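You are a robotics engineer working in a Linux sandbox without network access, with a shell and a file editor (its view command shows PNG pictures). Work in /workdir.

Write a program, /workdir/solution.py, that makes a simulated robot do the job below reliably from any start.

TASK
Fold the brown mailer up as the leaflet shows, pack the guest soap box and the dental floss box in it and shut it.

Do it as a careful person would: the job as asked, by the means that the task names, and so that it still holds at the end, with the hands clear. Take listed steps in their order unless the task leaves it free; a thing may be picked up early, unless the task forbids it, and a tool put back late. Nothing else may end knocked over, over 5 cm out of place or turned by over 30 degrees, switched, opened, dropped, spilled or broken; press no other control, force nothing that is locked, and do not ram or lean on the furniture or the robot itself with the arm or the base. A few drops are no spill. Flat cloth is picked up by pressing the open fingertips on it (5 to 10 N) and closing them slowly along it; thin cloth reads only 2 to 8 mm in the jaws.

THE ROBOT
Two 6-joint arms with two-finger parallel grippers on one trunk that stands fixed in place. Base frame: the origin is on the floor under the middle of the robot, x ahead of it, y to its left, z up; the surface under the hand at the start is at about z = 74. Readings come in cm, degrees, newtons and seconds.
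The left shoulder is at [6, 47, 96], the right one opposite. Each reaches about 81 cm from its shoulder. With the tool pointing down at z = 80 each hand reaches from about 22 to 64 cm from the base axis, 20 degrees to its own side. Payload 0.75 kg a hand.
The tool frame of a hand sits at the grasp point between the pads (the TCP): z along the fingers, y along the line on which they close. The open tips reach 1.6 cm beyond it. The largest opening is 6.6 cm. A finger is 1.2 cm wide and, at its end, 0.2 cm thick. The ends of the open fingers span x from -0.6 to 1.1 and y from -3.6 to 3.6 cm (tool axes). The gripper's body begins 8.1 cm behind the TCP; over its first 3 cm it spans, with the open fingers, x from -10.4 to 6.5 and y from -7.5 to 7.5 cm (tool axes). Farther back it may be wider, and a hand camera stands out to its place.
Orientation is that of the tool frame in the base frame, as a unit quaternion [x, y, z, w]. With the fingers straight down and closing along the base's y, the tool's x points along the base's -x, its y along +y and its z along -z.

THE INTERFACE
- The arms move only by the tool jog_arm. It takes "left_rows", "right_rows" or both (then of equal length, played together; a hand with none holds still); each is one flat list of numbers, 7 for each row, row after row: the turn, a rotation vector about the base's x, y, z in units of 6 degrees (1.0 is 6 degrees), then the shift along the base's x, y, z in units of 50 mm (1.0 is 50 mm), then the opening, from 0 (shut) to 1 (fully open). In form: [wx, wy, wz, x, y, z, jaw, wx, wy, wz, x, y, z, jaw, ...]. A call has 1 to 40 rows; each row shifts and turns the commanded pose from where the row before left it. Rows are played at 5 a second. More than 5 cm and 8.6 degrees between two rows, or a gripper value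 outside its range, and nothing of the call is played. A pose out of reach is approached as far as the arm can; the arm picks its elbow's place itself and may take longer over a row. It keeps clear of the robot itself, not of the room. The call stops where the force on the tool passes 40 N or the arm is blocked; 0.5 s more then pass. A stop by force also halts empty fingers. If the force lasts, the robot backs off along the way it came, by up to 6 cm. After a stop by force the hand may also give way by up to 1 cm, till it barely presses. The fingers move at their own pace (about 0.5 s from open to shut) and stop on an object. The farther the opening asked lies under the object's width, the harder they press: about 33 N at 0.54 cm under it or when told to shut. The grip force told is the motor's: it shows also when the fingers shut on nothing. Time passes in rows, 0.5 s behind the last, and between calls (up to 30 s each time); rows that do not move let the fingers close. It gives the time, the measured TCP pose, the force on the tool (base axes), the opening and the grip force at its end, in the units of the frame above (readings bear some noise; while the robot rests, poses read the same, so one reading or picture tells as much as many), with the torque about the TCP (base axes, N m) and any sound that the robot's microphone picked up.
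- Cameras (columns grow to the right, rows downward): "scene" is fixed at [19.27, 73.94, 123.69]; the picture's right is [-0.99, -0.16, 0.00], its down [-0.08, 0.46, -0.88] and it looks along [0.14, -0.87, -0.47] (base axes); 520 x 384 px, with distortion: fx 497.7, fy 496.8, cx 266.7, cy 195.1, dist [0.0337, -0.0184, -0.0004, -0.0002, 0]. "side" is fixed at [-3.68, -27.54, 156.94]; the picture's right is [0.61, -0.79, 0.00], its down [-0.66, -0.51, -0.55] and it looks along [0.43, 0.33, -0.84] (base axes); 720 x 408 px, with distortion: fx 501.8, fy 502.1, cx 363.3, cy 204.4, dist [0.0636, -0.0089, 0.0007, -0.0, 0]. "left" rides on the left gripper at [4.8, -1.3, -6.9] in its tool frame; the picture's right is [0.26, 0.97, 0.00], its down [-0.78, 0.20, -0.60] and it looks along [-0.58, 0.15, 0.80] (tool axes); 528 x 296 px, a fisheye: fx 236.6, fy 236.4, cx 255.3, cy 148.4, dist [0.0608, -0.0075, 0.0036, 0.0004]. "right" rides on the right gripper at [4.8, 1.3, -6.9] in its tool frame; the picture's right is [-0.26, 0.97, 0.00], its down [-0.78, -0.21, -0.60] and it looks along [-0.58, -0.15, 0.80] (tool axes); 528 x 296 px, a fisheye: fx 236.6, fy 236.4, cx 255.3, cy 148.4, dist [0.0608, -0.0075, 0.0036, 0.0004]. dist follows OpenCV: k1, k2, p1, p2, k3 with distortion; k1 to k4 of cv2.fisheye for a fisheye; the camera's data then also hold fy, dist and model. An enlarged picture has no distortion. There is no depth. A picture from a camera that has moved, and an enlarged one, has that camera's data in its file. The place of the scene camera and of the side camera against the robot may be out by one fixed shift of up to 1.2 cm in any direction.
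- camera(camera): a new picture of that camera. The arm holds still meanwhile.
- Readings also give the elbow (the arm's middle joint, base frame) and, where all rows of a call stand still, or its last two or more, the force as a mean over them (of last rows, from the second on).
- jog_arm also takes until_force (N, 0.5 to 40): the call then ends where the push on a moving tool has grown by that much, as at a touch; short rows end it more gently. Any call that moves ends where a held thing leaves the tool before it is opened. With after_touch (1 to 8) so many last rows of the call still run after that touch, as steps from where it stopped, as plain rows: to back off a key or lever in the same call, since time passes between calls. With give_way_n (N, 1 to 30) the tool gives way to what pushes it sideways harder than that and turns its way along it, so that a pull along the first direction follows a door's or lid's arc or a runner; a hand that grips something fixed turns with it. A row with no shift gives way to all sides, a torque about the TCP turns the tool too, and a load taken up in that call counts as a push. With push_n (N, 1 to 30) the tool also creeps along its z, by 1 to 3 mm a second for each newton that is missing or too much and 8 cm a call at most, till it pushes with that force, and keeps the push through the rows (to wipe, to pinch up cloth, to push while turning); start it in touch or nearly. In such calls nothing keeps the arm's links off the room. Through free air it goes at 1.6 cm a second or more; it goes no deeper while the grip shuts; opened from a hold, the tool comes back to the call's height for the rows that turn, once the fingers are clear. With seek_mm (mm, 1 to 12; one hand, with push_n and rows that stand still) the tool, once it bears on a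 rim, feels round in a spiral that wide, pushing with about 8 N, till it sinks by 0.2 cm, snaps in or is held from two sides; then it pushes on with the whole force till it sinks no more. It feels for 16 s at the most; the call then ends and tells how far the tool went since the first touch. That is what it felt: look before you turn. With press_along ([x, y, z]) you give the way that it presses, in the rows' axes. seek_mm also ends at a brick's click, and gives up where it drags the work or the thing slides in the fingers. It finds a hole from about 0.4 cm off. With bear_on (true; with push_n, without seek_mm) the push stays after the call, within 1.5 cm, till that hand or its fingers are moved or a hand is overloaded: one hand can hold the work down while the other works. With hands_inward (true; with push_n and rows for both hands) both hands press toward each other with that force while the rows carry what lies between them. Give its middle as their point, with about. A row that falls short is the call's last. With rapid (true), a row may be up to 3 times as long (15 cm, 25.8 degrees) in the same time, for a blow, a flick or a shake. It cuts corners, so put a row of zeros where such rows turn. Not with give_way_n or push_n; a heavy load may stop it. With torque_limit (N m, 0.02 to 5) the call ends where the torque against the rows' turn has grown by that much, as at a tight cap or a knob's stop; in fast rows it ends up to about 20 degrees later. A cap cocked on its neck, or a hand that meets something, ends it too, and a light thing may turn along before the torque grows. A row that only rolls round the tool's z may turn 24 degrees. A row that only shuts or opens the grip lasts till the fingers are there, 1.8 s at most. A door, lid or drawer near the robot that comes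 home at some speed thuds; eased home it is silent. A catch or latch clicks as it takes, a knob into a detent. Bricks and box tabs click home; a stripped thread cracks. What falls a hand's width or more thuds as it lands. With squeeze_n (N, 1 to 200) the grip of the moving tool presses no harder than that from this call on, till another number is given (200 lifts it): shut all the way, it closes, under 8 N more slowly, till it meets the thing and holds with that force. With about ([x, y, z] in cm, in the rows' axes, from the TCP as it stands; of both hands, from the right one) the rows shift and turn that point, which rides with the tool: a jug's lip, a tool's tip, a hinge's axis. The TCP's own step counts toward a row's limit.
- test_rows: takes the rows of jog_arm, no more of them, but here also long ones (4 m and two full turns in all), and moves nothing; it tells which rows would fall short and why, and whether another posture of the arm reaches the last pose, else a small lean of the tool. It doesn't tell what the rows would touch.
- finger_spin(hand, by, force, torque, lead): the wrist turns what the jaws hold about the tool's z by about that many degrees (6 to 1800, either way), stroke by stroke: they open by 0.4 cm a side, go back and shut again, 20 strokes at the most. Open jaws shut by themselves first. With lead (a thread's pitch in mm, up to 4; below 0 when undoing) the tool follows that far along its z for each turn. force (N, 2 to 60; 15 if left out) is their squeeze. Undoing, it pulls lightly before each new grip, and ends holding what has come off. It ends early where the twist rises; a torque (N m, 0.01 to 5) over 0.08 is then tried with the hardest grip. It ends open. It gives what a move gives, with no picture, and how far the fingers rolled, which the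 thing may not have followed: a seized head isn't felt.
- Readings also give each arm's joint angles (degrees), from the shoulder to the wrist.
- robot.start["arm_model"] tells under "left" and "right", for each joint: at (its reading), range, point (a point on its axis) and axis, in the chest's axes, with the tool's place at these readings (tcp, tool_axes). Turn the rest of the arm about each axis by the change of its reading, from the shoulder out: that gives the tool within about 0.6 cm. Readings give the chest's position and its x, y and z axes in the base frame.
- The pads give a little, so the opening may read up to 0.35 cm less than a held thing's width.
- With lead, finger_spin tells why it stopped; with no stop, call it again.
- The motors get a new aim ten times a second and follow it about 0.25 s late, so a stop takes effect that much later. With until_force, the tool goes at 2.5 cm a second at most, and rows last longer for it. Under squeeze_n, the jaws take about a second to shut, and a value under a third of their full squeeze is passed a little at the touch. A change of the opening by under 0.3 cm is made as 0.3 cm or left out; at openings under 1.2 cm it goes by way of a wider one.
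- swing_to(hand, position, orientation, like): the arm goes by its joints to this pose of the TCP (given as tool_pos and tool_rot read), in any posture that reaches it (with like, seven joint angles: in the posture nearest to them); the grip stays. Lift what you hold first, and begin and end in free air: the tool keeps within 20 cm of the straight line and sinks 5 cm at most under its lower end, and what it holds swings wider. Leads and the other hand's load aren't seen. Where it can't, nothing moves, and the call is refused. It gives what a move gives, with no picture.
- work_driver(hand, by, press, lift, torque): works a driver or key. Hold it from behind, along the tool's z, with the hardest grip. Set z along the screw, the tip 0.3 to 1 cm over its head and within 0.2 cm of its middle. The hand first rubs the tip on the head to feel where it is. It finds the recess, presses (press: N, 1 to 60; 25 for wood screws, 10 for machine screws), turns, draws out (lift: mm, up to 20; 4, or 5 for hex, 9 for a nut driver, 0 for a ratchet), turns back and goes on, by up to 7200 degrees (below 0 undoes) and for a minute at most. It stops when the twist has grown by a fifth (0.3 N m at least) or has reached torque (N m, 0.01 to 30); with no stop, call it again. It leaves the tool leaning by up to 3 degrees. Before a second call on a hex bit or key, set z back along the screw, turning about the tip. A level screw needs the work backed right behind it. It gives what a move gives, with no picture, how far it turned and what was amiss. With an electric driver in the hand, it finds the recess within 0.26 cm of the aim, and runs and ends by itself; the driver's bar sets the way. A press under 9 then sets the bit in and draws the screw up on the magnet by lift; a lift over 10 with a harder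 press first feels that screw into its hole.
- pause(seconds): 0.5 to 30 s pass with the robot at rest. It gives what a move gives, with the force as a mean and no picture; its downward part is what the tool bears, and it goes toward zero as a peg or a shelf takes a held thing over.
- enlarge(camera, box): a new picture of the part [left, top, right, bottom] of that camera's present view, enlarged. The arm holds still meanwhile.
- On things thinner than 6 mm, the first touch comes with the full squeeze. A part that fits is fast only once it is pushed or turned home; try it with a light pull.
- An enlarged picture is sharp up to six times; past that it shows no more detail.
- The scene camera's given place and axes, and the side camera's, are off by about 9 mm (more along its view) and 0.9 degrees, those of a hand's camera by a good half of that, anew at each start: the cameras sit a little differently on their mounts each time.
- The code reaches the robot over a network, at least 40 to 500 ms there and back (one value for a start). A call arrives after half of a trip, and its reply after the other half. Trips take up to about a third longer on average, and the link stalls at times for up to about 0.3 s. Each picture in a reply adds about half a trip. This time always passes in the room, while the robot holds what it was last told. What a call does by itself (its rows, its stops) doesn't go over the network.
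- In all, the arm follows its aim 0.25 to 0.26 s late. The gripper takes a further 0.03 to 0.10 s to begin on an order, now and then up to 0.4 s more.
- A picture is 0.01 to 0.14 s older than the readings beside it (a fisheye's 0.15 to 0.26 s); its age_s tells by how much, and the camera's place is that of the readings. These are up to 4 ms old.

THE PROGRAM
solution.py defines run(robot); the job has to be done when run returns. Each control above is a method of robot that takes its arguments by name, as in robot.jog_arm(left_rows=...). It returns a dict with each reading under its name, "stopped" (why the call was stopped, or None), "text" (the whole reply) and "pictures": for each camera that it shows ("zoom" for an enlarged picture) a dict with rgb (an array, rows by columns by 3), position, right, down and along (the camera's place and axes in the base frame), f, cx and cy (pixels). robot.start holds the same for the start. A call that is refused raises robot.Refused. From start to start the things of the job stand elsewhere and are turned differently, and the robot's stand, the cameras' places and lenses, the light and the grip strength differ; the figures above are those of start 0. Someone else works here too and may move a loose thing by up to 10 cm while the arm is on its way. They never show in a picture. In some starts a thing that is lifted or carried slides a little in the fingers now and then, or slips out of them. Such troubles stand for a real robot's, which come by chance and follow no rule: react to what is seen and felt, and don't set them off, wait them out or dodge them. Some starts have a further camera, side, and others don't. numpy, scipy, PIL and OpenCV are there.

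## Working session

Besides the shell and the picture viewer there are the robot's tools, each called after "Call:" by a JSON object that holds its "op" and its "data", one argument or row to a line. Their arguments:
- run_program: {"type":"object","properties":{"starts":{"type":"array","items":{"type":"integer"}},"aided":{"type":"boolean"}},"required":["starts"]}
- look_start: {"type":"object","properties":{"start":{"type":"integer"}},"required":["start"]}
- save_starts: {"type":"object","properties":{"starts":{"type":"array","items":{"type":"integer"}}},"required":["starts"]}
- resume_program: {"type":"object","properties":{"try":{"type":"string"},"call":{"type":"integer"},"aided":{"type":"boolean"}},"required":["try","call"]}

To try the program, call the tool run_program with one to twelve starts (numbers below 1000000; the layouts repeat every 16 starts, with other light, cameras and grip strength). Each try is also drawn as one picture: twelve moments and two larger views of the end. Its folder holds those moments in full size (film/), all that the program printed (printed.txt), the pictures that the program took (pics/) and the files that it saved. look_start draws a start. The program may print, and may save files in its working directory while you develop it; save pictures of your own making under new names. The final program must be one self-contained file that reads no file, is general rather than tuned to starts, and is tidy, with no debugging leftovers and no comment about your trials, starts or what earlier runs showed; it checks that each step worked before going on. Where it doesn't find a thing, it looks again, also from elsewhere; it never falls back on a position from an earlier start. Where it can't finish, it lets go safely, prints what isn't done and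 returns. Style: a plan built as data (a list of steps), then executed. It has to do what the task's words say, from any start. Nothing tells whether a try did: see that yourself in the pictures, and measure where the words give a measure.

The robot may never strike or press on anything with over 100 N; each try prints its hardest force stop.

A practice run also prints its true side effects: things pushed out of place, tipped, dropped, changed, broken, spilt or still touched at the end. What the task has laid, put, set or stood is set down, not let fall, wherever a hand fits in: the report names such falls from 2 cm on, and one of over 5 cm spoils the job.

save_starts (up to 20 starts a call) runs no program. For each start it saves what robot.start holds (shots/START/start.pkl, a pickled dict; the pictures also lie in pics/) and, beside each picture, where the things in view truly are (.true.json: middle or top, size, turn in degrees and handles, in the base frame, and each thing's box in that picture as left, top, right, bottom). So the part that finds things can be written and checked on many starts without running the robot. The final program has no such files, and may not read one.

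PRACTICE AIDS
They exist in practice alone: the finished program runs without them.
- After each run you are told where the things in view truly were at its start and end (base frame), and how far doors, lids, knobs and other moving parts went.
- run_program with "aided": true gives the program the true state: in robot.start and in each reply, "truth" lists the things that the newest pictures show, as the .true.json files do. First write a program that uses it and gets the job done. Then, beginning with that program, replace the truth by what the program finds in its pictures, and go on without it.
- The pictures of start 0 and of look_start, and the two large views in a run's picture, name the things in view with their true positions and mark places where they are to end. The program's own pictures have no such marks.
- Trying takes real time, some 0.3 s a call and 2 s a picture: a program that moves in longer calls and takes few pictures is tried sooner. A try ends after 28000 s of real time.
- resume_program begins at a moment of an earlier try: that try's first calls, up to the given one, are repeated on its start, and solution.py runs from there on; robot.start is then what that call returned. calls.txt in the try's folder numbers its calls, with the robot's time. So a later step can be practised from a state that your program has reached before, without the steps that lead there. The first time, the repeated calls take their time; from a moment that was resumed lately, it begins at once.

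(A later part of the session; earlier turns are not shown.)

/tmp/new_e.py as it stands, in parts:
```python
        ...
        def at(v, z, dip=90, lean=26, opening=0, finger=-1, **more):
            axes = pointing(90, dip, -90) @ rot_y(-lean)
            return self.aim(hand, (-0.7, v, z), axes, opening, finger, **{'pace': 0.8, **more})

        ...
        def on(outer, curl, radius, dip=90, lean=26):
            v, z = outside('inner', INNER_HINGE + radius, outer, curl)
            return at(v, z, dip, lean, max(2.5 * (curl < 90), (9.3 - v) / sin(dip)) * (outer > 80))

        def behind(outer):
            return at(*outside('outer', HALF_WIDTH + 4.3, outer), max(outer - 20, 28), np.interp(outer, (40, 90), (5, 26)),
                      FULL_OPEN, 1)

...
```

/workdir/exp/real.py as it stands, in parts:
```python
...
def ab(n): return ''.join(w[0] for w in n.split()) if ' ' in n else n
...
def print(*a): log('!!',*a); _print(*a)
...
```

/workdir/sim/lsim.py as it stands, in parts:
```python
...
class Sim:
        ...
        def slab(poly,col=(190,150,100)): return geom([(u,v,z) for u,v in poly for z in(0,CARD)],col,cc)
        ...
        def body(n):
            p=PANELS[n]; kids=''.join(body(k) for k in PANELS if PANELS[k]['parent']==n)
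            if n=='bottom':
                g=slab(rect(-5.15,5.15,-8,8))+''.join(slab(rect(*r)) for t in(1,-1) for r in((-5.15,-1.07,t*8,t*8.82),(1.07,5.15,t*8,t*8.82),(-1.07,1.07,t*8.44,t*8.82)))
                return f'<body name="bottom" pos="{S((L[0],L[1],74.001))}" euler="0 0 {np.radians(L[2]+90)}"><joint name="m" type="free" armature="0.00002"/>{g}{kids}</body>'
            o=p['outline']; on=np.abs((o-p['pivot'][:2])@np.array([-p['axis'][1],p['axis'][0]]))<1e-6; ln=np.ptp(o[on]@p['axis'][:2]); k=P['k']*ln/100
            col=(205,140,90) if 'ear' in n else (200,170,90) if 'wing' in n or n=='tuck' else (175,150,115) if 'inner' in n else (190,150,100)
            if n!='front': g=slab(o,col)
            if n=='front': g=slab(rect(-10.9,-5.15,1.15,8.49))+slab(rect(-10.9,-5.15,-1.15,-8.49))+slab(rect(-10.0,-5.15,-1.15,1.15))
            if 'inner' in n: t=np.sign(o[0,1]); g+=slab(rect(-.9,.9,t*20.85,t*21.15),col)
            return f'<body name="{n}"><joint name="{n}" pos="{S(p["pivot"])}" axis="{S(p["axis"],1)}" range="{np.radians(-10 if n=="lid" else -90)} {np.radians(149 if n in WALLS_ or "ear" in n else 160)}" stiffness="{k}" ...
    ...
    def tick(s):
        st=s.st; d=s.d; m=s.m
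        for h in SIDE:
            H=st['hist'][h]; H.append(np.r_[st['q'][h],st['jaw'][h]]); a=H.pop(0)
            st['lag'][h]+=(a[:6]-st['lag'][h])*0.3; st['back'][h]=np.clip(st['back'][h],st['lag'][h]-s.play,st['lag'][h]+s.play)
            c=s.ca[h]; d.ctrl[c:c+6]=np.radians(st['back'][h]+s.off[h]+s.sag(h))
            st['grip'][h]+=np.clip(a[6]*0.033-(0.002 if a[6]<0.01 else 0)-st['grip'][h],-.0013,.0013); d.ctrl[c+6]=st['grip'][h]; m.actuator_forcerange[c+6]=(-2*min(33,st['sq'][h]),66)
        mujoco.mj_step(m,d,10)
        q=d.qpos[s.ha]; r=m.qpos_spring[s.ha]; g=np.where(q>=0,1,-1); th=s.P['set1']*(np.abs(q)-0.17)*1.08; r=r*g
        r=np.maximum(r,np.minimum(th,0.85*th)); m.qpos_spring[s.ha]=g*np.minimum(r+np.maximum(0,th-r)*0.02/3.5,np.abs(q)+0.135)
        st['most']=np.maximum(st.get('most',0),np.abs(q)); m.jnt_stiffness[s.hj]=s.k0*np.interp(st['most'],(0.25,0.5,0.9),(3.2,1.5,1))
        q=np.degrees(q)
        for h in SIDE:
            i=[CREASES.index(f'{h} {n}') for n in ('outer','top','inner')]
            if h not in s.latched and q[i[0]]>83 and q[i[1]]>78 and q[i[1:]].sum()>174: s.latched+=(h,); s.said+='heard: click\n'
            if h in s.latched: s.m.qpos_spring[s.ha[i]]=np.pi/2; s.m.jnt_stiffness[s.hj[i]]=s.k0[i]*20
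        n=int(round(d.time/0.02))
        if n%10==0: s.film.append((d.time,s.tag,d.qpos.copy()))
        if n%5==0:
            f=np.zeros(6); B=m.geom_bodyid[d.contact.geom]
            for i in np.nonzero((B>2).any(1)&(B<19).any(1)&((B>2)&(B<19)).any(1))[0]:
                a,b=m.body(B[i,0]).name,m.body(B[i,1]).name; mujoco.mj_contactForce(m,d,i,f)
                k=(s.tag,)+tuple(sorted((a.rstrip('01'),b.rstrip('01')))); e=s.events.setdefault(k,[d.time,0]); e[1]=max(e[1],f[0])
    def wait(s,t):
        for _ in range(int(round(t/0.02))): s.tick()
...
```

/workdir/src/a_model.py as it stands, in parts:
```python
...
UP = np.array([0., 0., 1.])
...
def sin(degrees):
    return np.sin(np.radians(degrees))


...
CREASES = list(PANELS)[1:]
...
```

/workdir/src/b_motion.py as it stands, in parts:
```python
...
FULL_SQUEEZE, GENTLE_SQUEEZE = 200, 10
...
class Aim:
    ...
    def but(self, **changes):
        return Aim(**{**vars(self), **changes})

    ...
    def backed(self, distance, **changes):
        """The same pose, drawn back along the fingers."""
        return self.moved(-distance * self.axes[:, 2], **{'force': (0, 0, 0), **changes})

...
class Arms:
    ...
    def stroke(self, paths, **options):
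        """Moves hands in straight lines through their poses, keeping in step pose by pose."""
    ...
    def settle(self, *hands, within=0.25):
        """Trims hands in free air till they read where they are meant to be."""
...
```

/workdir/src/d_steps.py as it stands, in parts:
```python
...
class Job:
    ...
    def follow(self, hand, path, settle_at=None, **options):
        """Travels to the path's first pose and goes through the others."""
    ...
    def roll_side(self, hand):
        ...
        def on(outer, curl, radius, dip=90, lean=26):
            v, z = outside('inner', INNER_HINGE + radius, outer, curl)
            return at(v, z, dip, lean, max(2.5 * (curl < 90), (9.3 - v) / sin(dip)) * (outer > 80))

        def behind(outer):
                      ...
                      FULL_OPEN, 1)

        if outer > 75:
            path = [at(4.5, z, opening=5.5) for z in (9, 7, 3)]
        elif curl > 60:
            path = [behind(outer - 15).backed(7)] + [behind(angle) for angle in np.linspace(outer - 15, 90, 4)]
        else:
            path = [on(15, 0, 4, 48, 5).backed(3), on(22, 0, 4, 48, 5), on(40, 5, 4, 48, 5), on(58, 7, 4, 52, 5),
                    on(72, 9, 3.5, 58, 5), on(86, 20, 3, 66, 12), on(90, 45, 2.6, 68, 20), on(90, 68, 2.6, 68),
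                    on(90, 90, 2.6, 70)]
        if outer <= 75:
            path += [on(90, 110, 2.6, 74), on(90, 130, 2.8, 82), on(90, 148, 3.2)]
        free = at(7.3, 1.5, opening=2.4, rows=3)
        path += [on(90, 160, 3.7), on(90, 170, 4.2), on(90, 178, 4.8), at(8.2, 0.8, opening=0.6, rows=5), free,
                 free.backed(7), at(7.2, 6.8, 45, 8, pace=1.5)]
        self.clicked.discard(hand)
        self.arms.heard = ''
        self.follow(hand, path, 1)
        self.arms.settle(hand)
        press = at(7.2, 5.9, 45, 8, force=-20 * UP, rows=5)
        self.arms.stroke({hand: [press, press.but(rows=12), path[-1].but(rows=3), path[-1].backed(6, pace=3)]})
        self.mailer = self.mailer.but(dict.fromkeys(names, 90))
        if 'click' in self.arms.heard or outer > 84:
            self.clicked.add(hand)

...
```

```bash
cd /workdir && export OMP_NUM_THREADS=1 && tools/e <<'EOF'
sub('/workdir/sim/lsim.py',"        if n%5==0:\n","""        if 'con' in s.P and s.P['con'][0]<=d.time<=s.P['con'][1] and n%s.P['con'][2]==0:
            f=np.zeros(6); out={}; b0=d.body('bottom'); ab=lambda n:''.join(w[0] for w in n.split()) if ' ' in n else n.replace('left_','L').replace('right_','R').replace('inger','')
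            for i,c in enumerate(d.contact):
                mujoco.mj_contactForce(m,d,i,f); k='/'.join(sorted(ab(m.body(m.geom_bodyid[g]).name) for g in c.geom)); e=out.setdefault(k,[0,0]); e[0]+=f[0]; e[1]=e[1]+f[0]*(c.pos-b0.xpos)@b0.xmat.reshape(3,3)*100
            print('%.1f'%d.time,*['%s=%.0f'%(ab(c),q[CREASES.index(c)]) for c in CREASES if ab(c) in s.P['con'][3].split()],*['%s %.0f(%.1f %.1f %.1f)'%(k,F,*p/F) for k,(F,p) in out.items() if F>1.5 and not any(x in k for x in s.P['con'][4].split())])
        if n%5==0:
""")
EOF
C='"back front lo lt li","world Rf"'
python3 sim/dev.py 20 21 init=back=85,front=85,be=85,fe=84,i=12,x=41 seed=1 con=43.5,48,20,"$C" | grep -v "^2[01] \|max"| cut -c1-220; python3 sim/dev.py 20 21 init=back=85,front=85,be=85,fe=84,i=12,x=41 seed=7 con=43.5,47,20,"$C" | grep -v "^2[01] \|max"| cut -c1-220;  python3 sim/dev.py 20 21 init=back=85,front=85,be=85,fe=84,i=12,x=41 seed=3 con=43.5,50,20,"$C" | grep -v "^2[01] \|max"| cut -c1-220
```

```text
43.6 front=86 back=88 lo=70 lt=8 li=29 Lf1/li 2(-1.0 9.9 10.0)
44.0 front=86 back=88 lo=77 lt=9 li=31 Lf1/li 2(-1.0 8.6 10.0)
44.4 front=86 back=88 lo=77 lt=12 li=47 Lf1/li 2(-1.0 7.5 9.3)
44.8 front=86 back=88 lo=82 lt=13 li=58 Lf1/li 2(-1.0 6.3 8.5)
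45.2 front=86 back=88 lo=88 lt=12 li=57 Lf0/lt 7(-1.0 9.0 6.6) Lf1/li 2(-1.0 5.4 8.2)
45.6 front=86 back=88 lo=90 lt=28 li=42 Lf0/lt 18(-1.0 8.6 6.6) lfe/lo 3(-4.9 8.6 5.8) lbe/lo 3(5.3 8.6 5.8)
46.0 front=86 back=88 lo=90 lt=75 li=29 Lf0/lt 20(-0.9 8.2 6.3) lfe/lo 2(-4.7 8.6 5.8) lbe/lo 2(5.3 8.6 5.8)
46.4 front=86 back=88 lo=90 lt=93 li=29 Lf0/lt 21(-0.9 8.2 6.1) lfe/lo 3(-4.9 8.6 5.8) lbe/lo 3(5.3 8.6 5.8)
46.8 front=86 back=88 lo=90 lt=98 li=29 Lf0/lt 29(-0.9 8.1 6.0) lfe/lo 6(-5.3 8.6 5.8) lfe/lt 9(-4.9 8.3 5.8) lbe/lo 6(5.3 8.6 5.8) lbe/lt 7(4.9 8.3 5.8)
47.2 front=86 back=88 lo=90 lt=88 li=35 Lf0/li 12(-0.8 8.0 6.1) lfe/lo 2(-4.7 8.6 5.8) lbe/lo 2(5.3 8.6 5.8)
FAILED 21 Bumped('stopped in row 34 (left hand): the force on the tool passed its limit')
43.6 front=86 back=83 lo=60 lt=4 li=18
44.0 front=86 back=83 lo=66 lt=6 li=23
44.4 front=86 back=83 lo=73 lt=8 li=27 Lf1/li 2(-1.2 9.7 9.9)
44.8 front=86 back=83 lo=77 lt=11 li=34 Lf1/li 2(-1.1 8.4 9.7)
45.2 front=86 back=83 lo=80 lt=12 li=47 Lf1/li 2(-1.1 7.1 9.0)
45.6 front=86 back=83 lo=84 lt=13 li=58 Lf1/li 2(-1.1 6.1 8.3)
46.0 front=86 back=83 lo=88 lt=14 li=66 Lf0/lt 2(-1.2 9.2 6.0) Lf1/li 3(-1.1 5.5 7.5)
46.4 front=86 back=83 lo=90 lt=16 li=67 Lf0/lo 7(-1.1 8.9 6.0) Lf0/lt 3(-1.0 8.9 6.0) Lf1/li 3(-1.1 5.3 7.2) lfe/lo 5(-5.3 8.6 5.8)
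46.8 front=86 back=83 lo=91 lt=17 li=73 Lf0/lo 18(-1.1 8.9 6.0) Lf0/lt 5(-1.2 8.9 6.0) Lf1/li 4(-1.1 5.4 6.7) lfe/lo 6(-5.3 8.6 5.8) lbe/lo 3(5.3 8.6 5.8)
FAILED 21 Bumped('stopped in row 32 (left hand): the force on the tool passed its limit')
43.6 front=87 back=85 lo=84 lt=7 li=16 Lf1/li 2(-1.2 8.7 9.5)
44.0 front=87 back=85 lo=90 lt=12 li=21 Lf1/li 3(-1.1 7.4 8.8)
44.4 front=87 back=86 lo=90 lt=24 li=38 Lf1/li 3(-1.1 6.2 8.0)
44.8 front=87 back=86 lo=89 lt=47 li=37 Lf1/li 2(-1.1 5.9 6.9)
45.2 front=87 back=86 lo=88 lt=64 li=37 Lf1/li 2(-1.1 5.8 6.0)
45.6 front=87 back=86 lo=89 lt=74 li=45 Lf1/li 3(-1.0 5.9 5.0)
46.0 front=87 back=86 lo=87 lt=76 li=61 Lf1/li 3(-1.0 6.1 4.0)
46.4 front=87 back=86 lo=88 lt=76 li=77 Lf1/li 3(-1.0 6.5 3.1)
46.8 front=87 back=86 lo=88 lt=78 li=84 Lf0/lo 2(-0.6 9.1 5.5) Lf1/li 3(-1.0 6.9 2.4)
47.2 front=87 back=86 lo=90 lt=81 li=89 Lf0/lo 7(-1.1 9.0 3.2) Lf1/li 5(-1.1 7.3 1.9) bottom/li 4(-0.0 7.3 0.3)
47.6 front=87 back=86 lo=90 lt=78 li=95 Lf0/lo 21(-1.0 9.0 1.8) Lf1/li 12(-1.0 7.5 1.8) bottom/li 8(-0.0 7.6 0.3)
48.0 front=87 back=86 lo=90 lt=76 li=100 Lf0/lo 17(-0.6 9.0 2.0) Lf1/li 11(-1.0 7.7 1.8) bottom/li 7(0.0 7.9 0.3)
48.4 front=87 back=86 lo=90 lt=76 li=101 Lf0/lo 14(-0.1 9.0 2.2) Lf1/li 9(-1.0 7.8 1.8) bottom/li 7(-0.0 8.0 0.3)
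48.8 front=87 back=86 lo=90 lt=75 li=104 Lf0/lo 28(-0.5 9.0 2.0) Lf1/li 16(-1.6 8.0 2.6) bottom/li 10(0.0 8.0 0.3)
49.2 front=87 back=86 lo=89 lt=77 li=99 bottom/li 5(-0.0 7.9 0.3)
49.6 front=87 back=86 lo=89 lt=77 li=99 Lf1/front 2(-5.3 4.9 5.9) bottom/li 3(0.0 7.9 0.3)
```

```bash
cd /workdir && export OMP_NUM_THREADS=1 && tools/e <<'EOF'
L='/workdir/sim/lsim.py'
sub(L,"g=slab(rect(-5.15,5.15,-8,8))+''.join(slab(rect(*r)) for t in(1,-1) for r in((-5.15,-1.07,t*8,t*8.82),(1.07,5.15,t*8,t*8.82)","g=slab(rect(-5.15,5.15,-7.9,7.9))+''.join(slab(rect(*r)) for t in(1,-1) for r in((-5.15,-1.07,t*7.9,t*8.82),(1.07,5.15,t*7.9,t*8.82)")
sub(L,"q[i[1]]>78 and q[i[1:]].sum()>174","q[i[1]]>81 and q[i[1:]].sum()>178")
sub(D,'''            return at(v, z, dip, lean, max(2.5 * (curl < 90), (9.3 - v) / sin(dip)) * (outer > 80))
''','''            return at(v, z, dip, lean, (np.interp(curl, (20, 90, 130), (12, 10.6, 9.3)) - v) / sin(dip) * (outer > 80))
''')
sub(D,'''on(72, 9, 3.5, 58, 5), on(86, 20, 3, 66, 12), on(90, 45, 2.6, 68, 20), on(90, 68, 2.6, 68),
                    on(90, 90, 2.6, 70)]''','''on(72, 9, 3.5, 58, 5), on(86, 20, 3, 62, 12), on(90, 45, 2.8, 62, 20), on(90, 68, 2.8, 62),
                    on(90, 90, 2.8, 66)]''')
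sub(D,'''[on(90, 110, 2.6, 74), on(90, 130, 2.8, 82), on(90, 148, 3.2)]
        free = at(7.3, 1.5, opening=2.4, rows=3)
        path += [on(90, 160, 3.7), on(90, 170, 4.2), on(90, 178, 4.8), at(8.2, 0.8, opening=0.6, rows=5), free,
                 free.backed(7), at(7.2, 6.8, 45, 8, pace=1.5)]
        self.clicked.discard(hand)
        self.arms.heard = ''
        self.follow(hand, path, 1)
        self.arms.settle(hand)
        press = at(7.2, 5.9, 45, 8, force=-20 * UP, rows=5)
        self.arms.stroke({hand: [press, press.but(rows=12), path[-1].but(rows=3), path[-1].backed(6, pace=3)]})
''','''[on(90, 110, 2.8, 72), on(90, 130, 3, 80), on(90, 148, 3.3)]
        self.clicked.discard(hand)
        self.arms.heard = ''
        self.follow(hand, path + [on(90, 160, 3.5), on(90, 170, 3.6)], 1)
        self.arms[hand].squeeze = GENTLE_SQUEEZE
        self.arms.stroke({hand: [at(8.5, 2.4, finger=0, rows=7), at(8.5, 0.9, finger=0, force=-22 * UP, rows=7)]})
        self.arms.wait(2)
        self.arms[hand].squeeze = FULL_SQUEEZE
        free = at(8.5, 1.7, opening=2.4, finger=0, rows=3)
        self.arms.stroke({hand: [free.but(opening=0.8), free, free.backed(7), at(12, 11, 80, pace=3)]})
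''')
EOF
python3 sim/dev.py 20 21 init=back=85,front=85,be=85,fe=84,i=12,x=41 seeds=8;python3 sim/dev.py 20 21 init=back=85,front=85,be=85,fe=84,o=5,x=41 seeds=8; python3 sim/dev.py 21 21 init=back=85,front=85,be=85,fe=84,lo=47,lt=42,li=60,ro=5,x=41 seeds=8
C='"back front lo lt li lbe","world Rf"'; python3 sim/dev.py 21 21 init=back=85,front=85,be=85,fe=84,lo=47,lt=42,li=60,ro=5,x=41 seed=1 con=18,26,25,"$C" | cut -c1-200
```

```text
1 k1.51 f1.09 c0.60 t0.54 M 42.2 -0.9 -1 | front=87 back=88 lbe=90 lfe=90 lo=90 lt=90 li=90 rbe=84 rfe=84 ri=10 
2 k1.36 f0.89 c0.83 t0.35 M 42.0 -0.1 2 | front=86 back=86 lbe=90 lfe=89 lo=89 lt=77 li=101 rbe=85 rfe=82 ri=12 
3 k1.25 f0.87 c0.83 t0.46 M 40.3 -0.4 2 | front=87 back=85 lbe=90 lfe=90 lo=90 lt=90 li=90 rbe=81 rfe=83 ri=12 
4 k1.77 f0.95 c0.89 t0.35 M 40.7 0.1 -3 | front=86 back=86 lbe=88 lfe=84 lo=51 lt=45 li=56 rbe=86 rfe=83 ri=13 
5 k1.68 f1.04 c0.73 t0.39 M 40.1 -0.1 0 | front=86 back=85 lbe=90 lfe=90 lo=90 lt=90 li=90 rbe=83 rfe=84 ri=14 
6 k1.52 f0.90 c0.68 t0.41 M 41.8 0.3 1 | front=86 back=85 lbe=90 lfe=90 lo=90 lt=90 li=90 rbe=87 rfe=84 ri=13 
7 k1.58 f1.07 c0.82 t0.38 M 39.9 -0.7 -2 | front=86 back=85 lbe=90 lfe=90 lo=90 lt=90 li=90 rbe=85 rfe=83 ri=12 
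8 k1.40 f1.10 c0.66 t0.50 M 40.6 -1.7 -0 | front=86 back=87 lbe=90 lfe=90 lo=90 lt=90 li=90 rbe=87 rfe=80 ri=14 
1 k1.51 f1.09 c0.60 t0.54 M 42.2 -0.9 -1 | front=86 back=87 lbe=90 lfe=90 lo=90 lt=90 li=90 rbe=84 rfe=84 ro=3 
2 k1.36 f0.89 c0.83 t0.35 M 41.9 -0.0 2 | front=86 back=86 lbe=90 lfe=90 lo=90 lt=90 li=90 rbe=85 rfe=82 ro=5 
3 k1.25 f0.87 c0.83 t0.46 M 40.3 -0.3 2 | front=87 back=86 lbe=89 lfe=89 lo=89 lt=77 li=100 rbe=81 rfe=83 ro=5 
4 k1.77 f0.95 c0.89 t0.35 M 41.0 -0.1 -3 | front=86 back=85 lbe=90 lfe=90 lo=90 lt=90 li=90 rbe=86 rfe=83 ro=6 
5 k1.68 f1.04 c0.73 t0.39 M 40.0 -0.0 1 | front=86 back=84 lbe=86 lfe=83 lo=48 lt=43 li=53 rbe=83 rfe=84 ro=6 
6 k1.52 f0.90 c0.68 t0.41 M 41.9 0.3 1 | front=86 back=85 lbe=90 lfe=90 lo=90 lt=90 li=90 rbe=87 rfe=84 ro=6 
7 k1.58 f1.07 c0.82 t0.38 M 39.9 -0.7 -2 | front=86 back=85 lbe=90 lfe=90 lo=90 lt=90 li=90 rbe=85 rfe=83 ro=5 
8 k1.40 f1.10 c0.66 t0.50 M 40.6 -1.7 -1 | front=86 back=87 lbe=90 lfe=90 lo=90 lt=90 li=90 rbe=87 rfe=80 ro=6 
FAILED 21 Bumped('stopped in row 14 (left hand): the force on the tool passed its limit')
FAILED 21 Bumped('stopped in row 14 (left hand): the force on the tool passed its limit')
FAILED 21 Bumped('stopped in row 1 (left hand): the force on the tool passed its limit')
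1 k1.51 f1.09 c0.60 t0.54 M 43.0 -0.8 -1 | front=86 back=88 lbe=87 lfe=86 lo=62 lt=5 li=10 rbe=84 rfe=84 ro=5 21/left inner/left_hand
2 k1.36 f0.89 c0.83 t0.35 M 41.9 0.2 1 | front=88 back=88 lbe=89 lfe=89 lo=86 lt=18 li=112 rbe=85 rfe=82 ro=3 21/left_hand/tuck 21/STOP/stopped in row 14 (lef
3 k1.25 f0.87 c0.83 t0.46 M 40.3 -0.9 0 | front=89 back=91 lid=-3 lbe=112 lfe=109 lo=87 lt=11 li=112 rbe=81 rfe=83 ro=4 21/left/LIMIT3 21/left_hand/tuck 21/STOP/stopped in row 14 (lef
4 k1.77 f0.95 c0.89 t0.35 M 41.0 0.2 -3 | front=85 back=87 lbe=90 lfe=90 lo=90 lt=90 li=90 rbe=86 rfe=83 ro=4 
5 k1.68 f1.04 c0.73 t0.39 M 38.9 4.6 2 | front=92 back=87 lbe=85 lfe=88 lo=55 lt=14 li=106 rbe=83 rfe=86 ro=20 
6 k1.52 f0.90 c0.68 t0.41 M 41.1 3.6 1 | front=90 back=86 lbe=84 lfe=85 lo=33 lt=12 li=112 rbe=87 rfe=85 ro=29 
7 k1.58 f1.07 c0.82 t0.38 M 39.8 -0.4 -2 | front=85 back=83 lbe=85 lfe=86 lo=49 lt=42 li=62 rbe=85 rfe=83 ro=3 
8 k1.40 f1.10 c0.66 t0.50 M 40.8 -1.7 0 | front=85 back=88 lbe=90 lfe=90 lo=90 lt=91 li=90 rbe=87 rfe=80 21/STOP/stopped in row 1 (left
18.0 front=86 back=88 lbe=86 lo=47 lt=40 li=59
18.5 front=86 back=88 lbe=86 lo=47 lt=40 li=59
19.0 front=86 back=88 lbe=86 lo=47 lt=40 li=59
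19.5 front=86 back=88 lbe=86 lo=47 lt=40 li=59
20.0 front=86 back=88 lbe=86 lo=47 lt=40 li=59
20.5 front=86 back=88 lbe=86 lo=47 lt=40 li=59
21.0 front=86 back=88 lbe=86 lo=47 lt=40 li=59
21.5 front=86 back=88 lbe=86 lo=47 lt=40 li=59
22.0 front=86 back=88 lbe=86 lo=47 lt=40 li=59
22.5 front=86 back=88 lbe=86 lo=52 lt=40 li=59
23.0 front=86 back=88 lbe=86 lo=61 lt=40 li=59
23.5 front=86 back=88 lbe=87 lo=70 lt=40 li=59 Lf0/lo 2(-1.5 10.4 4.0)
24.0 front=86 back=88 lbe=88 lo=74 lt=36 li=70 Lf0/lo 9(-1.5 10.0 4.0) Lf1/li 5(-0.4 4.3 6.5)
24.5 front=86 back=88 lbe=87 lo=71 lt=1 li=113 Lf0/lo 20(-2.7 10.9 5.6) Lf0/lt 13(-3.0 11.0 5.9) Lf1/li 32(-0.5 5.1 6.0)
25.0 front=87 back=88 lbe=89 lo=71 lt=5 li=113 Lf0/lo 12(-2.7 10.8 5.6) Lf0/lt 21(-1.4 10.9 6.0) Lf1/li 33(-0.8 5.1 5.6) lfe/li 10(-3.2 8.0 5.7)
25.5 front=92 back=87 lbe=89 lo=83 lt=1 li=115 Lf0/lo 16(-2.7 9.7 5.9) Lf0/lt 19(-2.9 9.7 6.3) Lf1/li 32(-0.6 4.0 4.8) front/li 6(-4.8 8.0 5.9) lfe/li 77(-3.3 6.9 5.5) rfe/ro 5(-0.9 -9.1 0.3)
26.0 front=91 back=87 lbe=89 lo=83 lt=5 li=112 Lf0/lo 11(-0.7 9.7 5.9) Lf0/lt 23(-1.3 9.7 6.3) Lf1/li 33(-0.7 4.0 4.8) lfe/li 50(-3.3 7.0 5.6)
21 roll the left side in t=36 M 43.0 -0.8 -1 | front=86 back=88 lbe=87 lfe=86 lo=62 lt=5 li=10 rbe=84 rfe=84 ro=5
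     max  lfe=130 lo=83 lt=41 li=114 |     front/Rf 37N@11; L outer/Lf 21N@22; L inner/Lf 82N@24; L top/Lf 32N@24; front/Lf 19N@29; L inner/L_hand 11N@34; L_hand/tuck 0N@34
```

```bash
cd /workdir && export OMP_NUM_THREADS=1 && tools/e <<'EOF'
sub(D,'''            path = [behind(outer - 15).backed(7)] + [behind(angle) for angle in np.linspace(outer - 15, 90, 4)]
''','''            path = [behind(outer - 15).backed(7)] + [behind(angle) for angle in np.linspace(outer - 15, 90, 4)] \\
                + [behind(94).but(rows=4), on(90, 100, 4.5, 70).but(opening=5.8), on(90, 105, 3, 70).but(opening=4.3, rows=4)]
''')
sub(D,'''                    on(90, 90, 2.8, 66)]''','''                    on(90, 90, 2.8, 66), on(90, 110, 2.8, 72)]''')
sub(D,"path += [on(90, 110, 2.8, 72), on(90, 130, 3, 80)","path += [on(90, 130, 3, 80)")
EOF
python3 sim/dev.py 21 21 init=back=85,front=85,be=85,fe=84,lo=47,lt=42,li=60,ro=5,x=41 seeds=8
C='"back front lo lt li","world Rf"'; python3 sim/dev.py 20 21 init=back=85,front=85,be=85,fe=84,o=5,x=41 seed=5 con=47,54,40,"$C" | grep -v "^2[01] \|max"| cut -c1-250; python3 sim/dev.py 20 21 init=back=85,front=85,be=85,fe=84,o=5,x=41 seed=3 con=47,54,40,"$C" | grep -v "^2[01] \|max"| cut -c1-250
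```

```text
FAILED 21 Bumped('stopped in row 14 (left hand): the force on the tool passed its limit')
1 k1.51 f1.09 c0.60 t0.54 M 42.8 -1.2 -2 | front=87 back=90 lbe=88 lfe=87 lo=70 lt=17 li=102 rbe=84 rfe=84 ro=4 21/left_hand/tuck 21/STOP/stopped in row 12 (lef
2 k1.36 f0.89 c0.83 t0.35 M 41.5 0.4 3 | front=86 back=86 lbe=90 lfe=90 lo=90 lt=90 li=90 rbe=85 rfe=82 ro=3 
3 k1.25 f0.87 c0.83 t0.46 M 39.7 -0.5 2 | front=86 back=85 lbe=90 lfe=90 lo=90 lt=90 li=90 rbe=81 rfe=83 ro=4 21/left/LIMIT3
4 k1.77 f0.95 c0.89 t0.35 M 40.7 0.4 -3 | front=86 back=86 lbe=88 lfe=84 lo=51 lt=45 li=63 rbe=86 rfe=83 ro=4 
5 k1.68 f1.04 c0.73 t0.39 M 38.8 4.8 2 | front=91 back=87 lbe=86 lfe=88 lo=59 lt=19 li=101 rbe=83 rfe=85 ro=17 rt=3 ri=3 21/left_hand/tuck
6 k1.52 f0.90 c0.68 t0.41 M 41.2 3.6 1 | front=89 back=86 lbe=84 lfe=84 lo=34 lt=11 li=113 rbe=87 rfe=85 ro=29 21/left_hand/tuck
7 k1.58 f1.07 c0.82 t0.38 M 39.9 -0.7 -2 | front=85 back=84 lbe=89 lfe=89 lo=89 lt=80 li=97 rbe=85 rfe=83 ro=3 
8 k1.40 f1.10 c0.66 t0.50 M 40.7 -1.6 -0 | front=86 back=87 lbe=90 lfe=90 lo=90 lt=90 li=90 rbe=87 rfe=80 21/STOP/stopped in row 14 (lef
47.2 front=86 back=84 lo=90 lt=81 li=90 Lf0/lo 10(-0.0 9.0 4.2) Lf1/li 10(-0.7 7.4 2.4) bottom/li 6(-0.0 7.4 0.3)
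48.0 front=86 back=84 lo=90 lt=80 li=91 Lf0/lo 10(-0.0 9.0 4.3) Lf1/li 10(-0.7 7.5 2.4) bottom/li 5(0.0 7.4 0.3)
48.8 front=86 back=84 lo=90 lt=81 li=91 Lf0/lo 11(0.1 9.0 3.7) Lf1/li 10(-0.7 7.5 2.3) bottom/li 15(-0.0 7.5 0.3)
49.6 front=86 back=85 lo=90 lt=78 li=99 Lf0/lo 7(-0.3 9.0 3.8) Lf1/li 12(-0.7 7.7 0.7) bottom/li 19(-0.0 7.9 0.3)
50.4 front=86 back=85 lo=90 lt=77 li=100 Lf0/lo 10(-0.1 9.0 2.6) Lf1/li 11(-0.7 7.7 0.6) bottom/li 16(-0.0 7.9 0.3)
51.2 front=86 back=85 lo=90 lt=77 li=101 Lf0/lo 10(-0.1 9.0 2.5) Lf1/front 2(-5.4 4.9 5.9) Lf1/li 11(-0.8 7.8 0.5) bottom/li 13(-0.0 7.9 0.3)
52.0 front=86 back=85 lo=90 lt=77 li=101 Lf0/lo 9(-1.3 9.0 3.0) Lf1/front 2(-5.4 6.0 5.9) Lf1/li 10(-0.8 7.8 0.4) bottom/li 13(0.0 7.9 0.3)
52.8 front=86 back=85 lo=90 lt=80 li=101 Lf0/lo 7(-0.3 9.0 3.4) Lf1/bottom 2(-0.8 7.9 0.3) Lf1/li 12(-1.2 8.1 1.0) lfe/li 4(-4.6 8.4 0.5) lbe/li 4(4.6 8.4 0.5)
53.6 front=88 back=84 lo=89 lt=77 li=98 bottom/li 4(-0.0 7.8 0.3) lfe/li 2(-4.9 8.3 5.8)
47.2 front=86 back=86 lo=89 lt=87 li=80 Lf0/lo 4(-0.8 9.0 5.5) Lf1/li 5(-1.3 7.2 2.4) bottom/li 2(0.0 7.0 0.3)
48.0 front=86 back=86 lo=89 lt=82 li=87 Lf0/lo 7(-0.8 9.0 5.5) Lf1/li 11(-1.3 7.4 2.4) bottom/li 6(0.0 7.3 0.3)
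48.8 front=87 back=86 lo=89 lt=81 li=90 Lf0/lo 9(-0.6 9.0 4.1) Lf1/li 11(-1.3 7.5 2.4) bottom/li 6(0.0 7.4 0.3)
49.6 front=87 back=86 lo=89 lt=79 li=94 Lf0/lo 14(-0.4 9.0 2.4) Lf1/li 16(-1.3 7.5 1.4) bottom/li 21(-0.0 7.7 0.3)
50.4 front=86 back=86 lo=89 lt=78 li=96 Lf0/lo 13(-0.6 9.0 1.4) Lf1/front 17(-5.4 7.2 5.9) Lf1/li 7(-1.2 7.6 1.2) bottom/li 9(0.0 7.8 0.3)
51.2 front=86 back=86 lo=89 lt=78 li=97 Lf0/lo 9(-0.6 9.0 1.3) Lf1/front 13(-5.4 7.2 5.9) Lf1/li 7(-1.1 7.6 1.1) bottom/li 9(0.0 7.8 0.3)
52.0 front=86 back=86 lo=89 lt=78 li=98 Lf0/lo 8(-0.6 9.0 1.2) Lf1/front 13(-5.4 7.2 5.9) Lf1/li 7(-1.1 7.6 1.0) bottom/li 8(0.0 7.8 0.3)
52.8 front=86 back=86 lo=89 lt=79 li=102 Lf0/lo 33(-2.6 9.0 3.1) Lf1/front 15(-5.4 7.6 5.9) Lf1/li 23(-0.6 8.1 4.1) lfe/li 3(-4.6 8.4 0.6) lbe/li 3(4.6 8.4 0.6)
53.6 front=86 back=86 lo=89 lt=77 li=101 bottom/li 6(0.0 7.9 0.3) lfe/li 2(-4.9 8.3 5.8)
```

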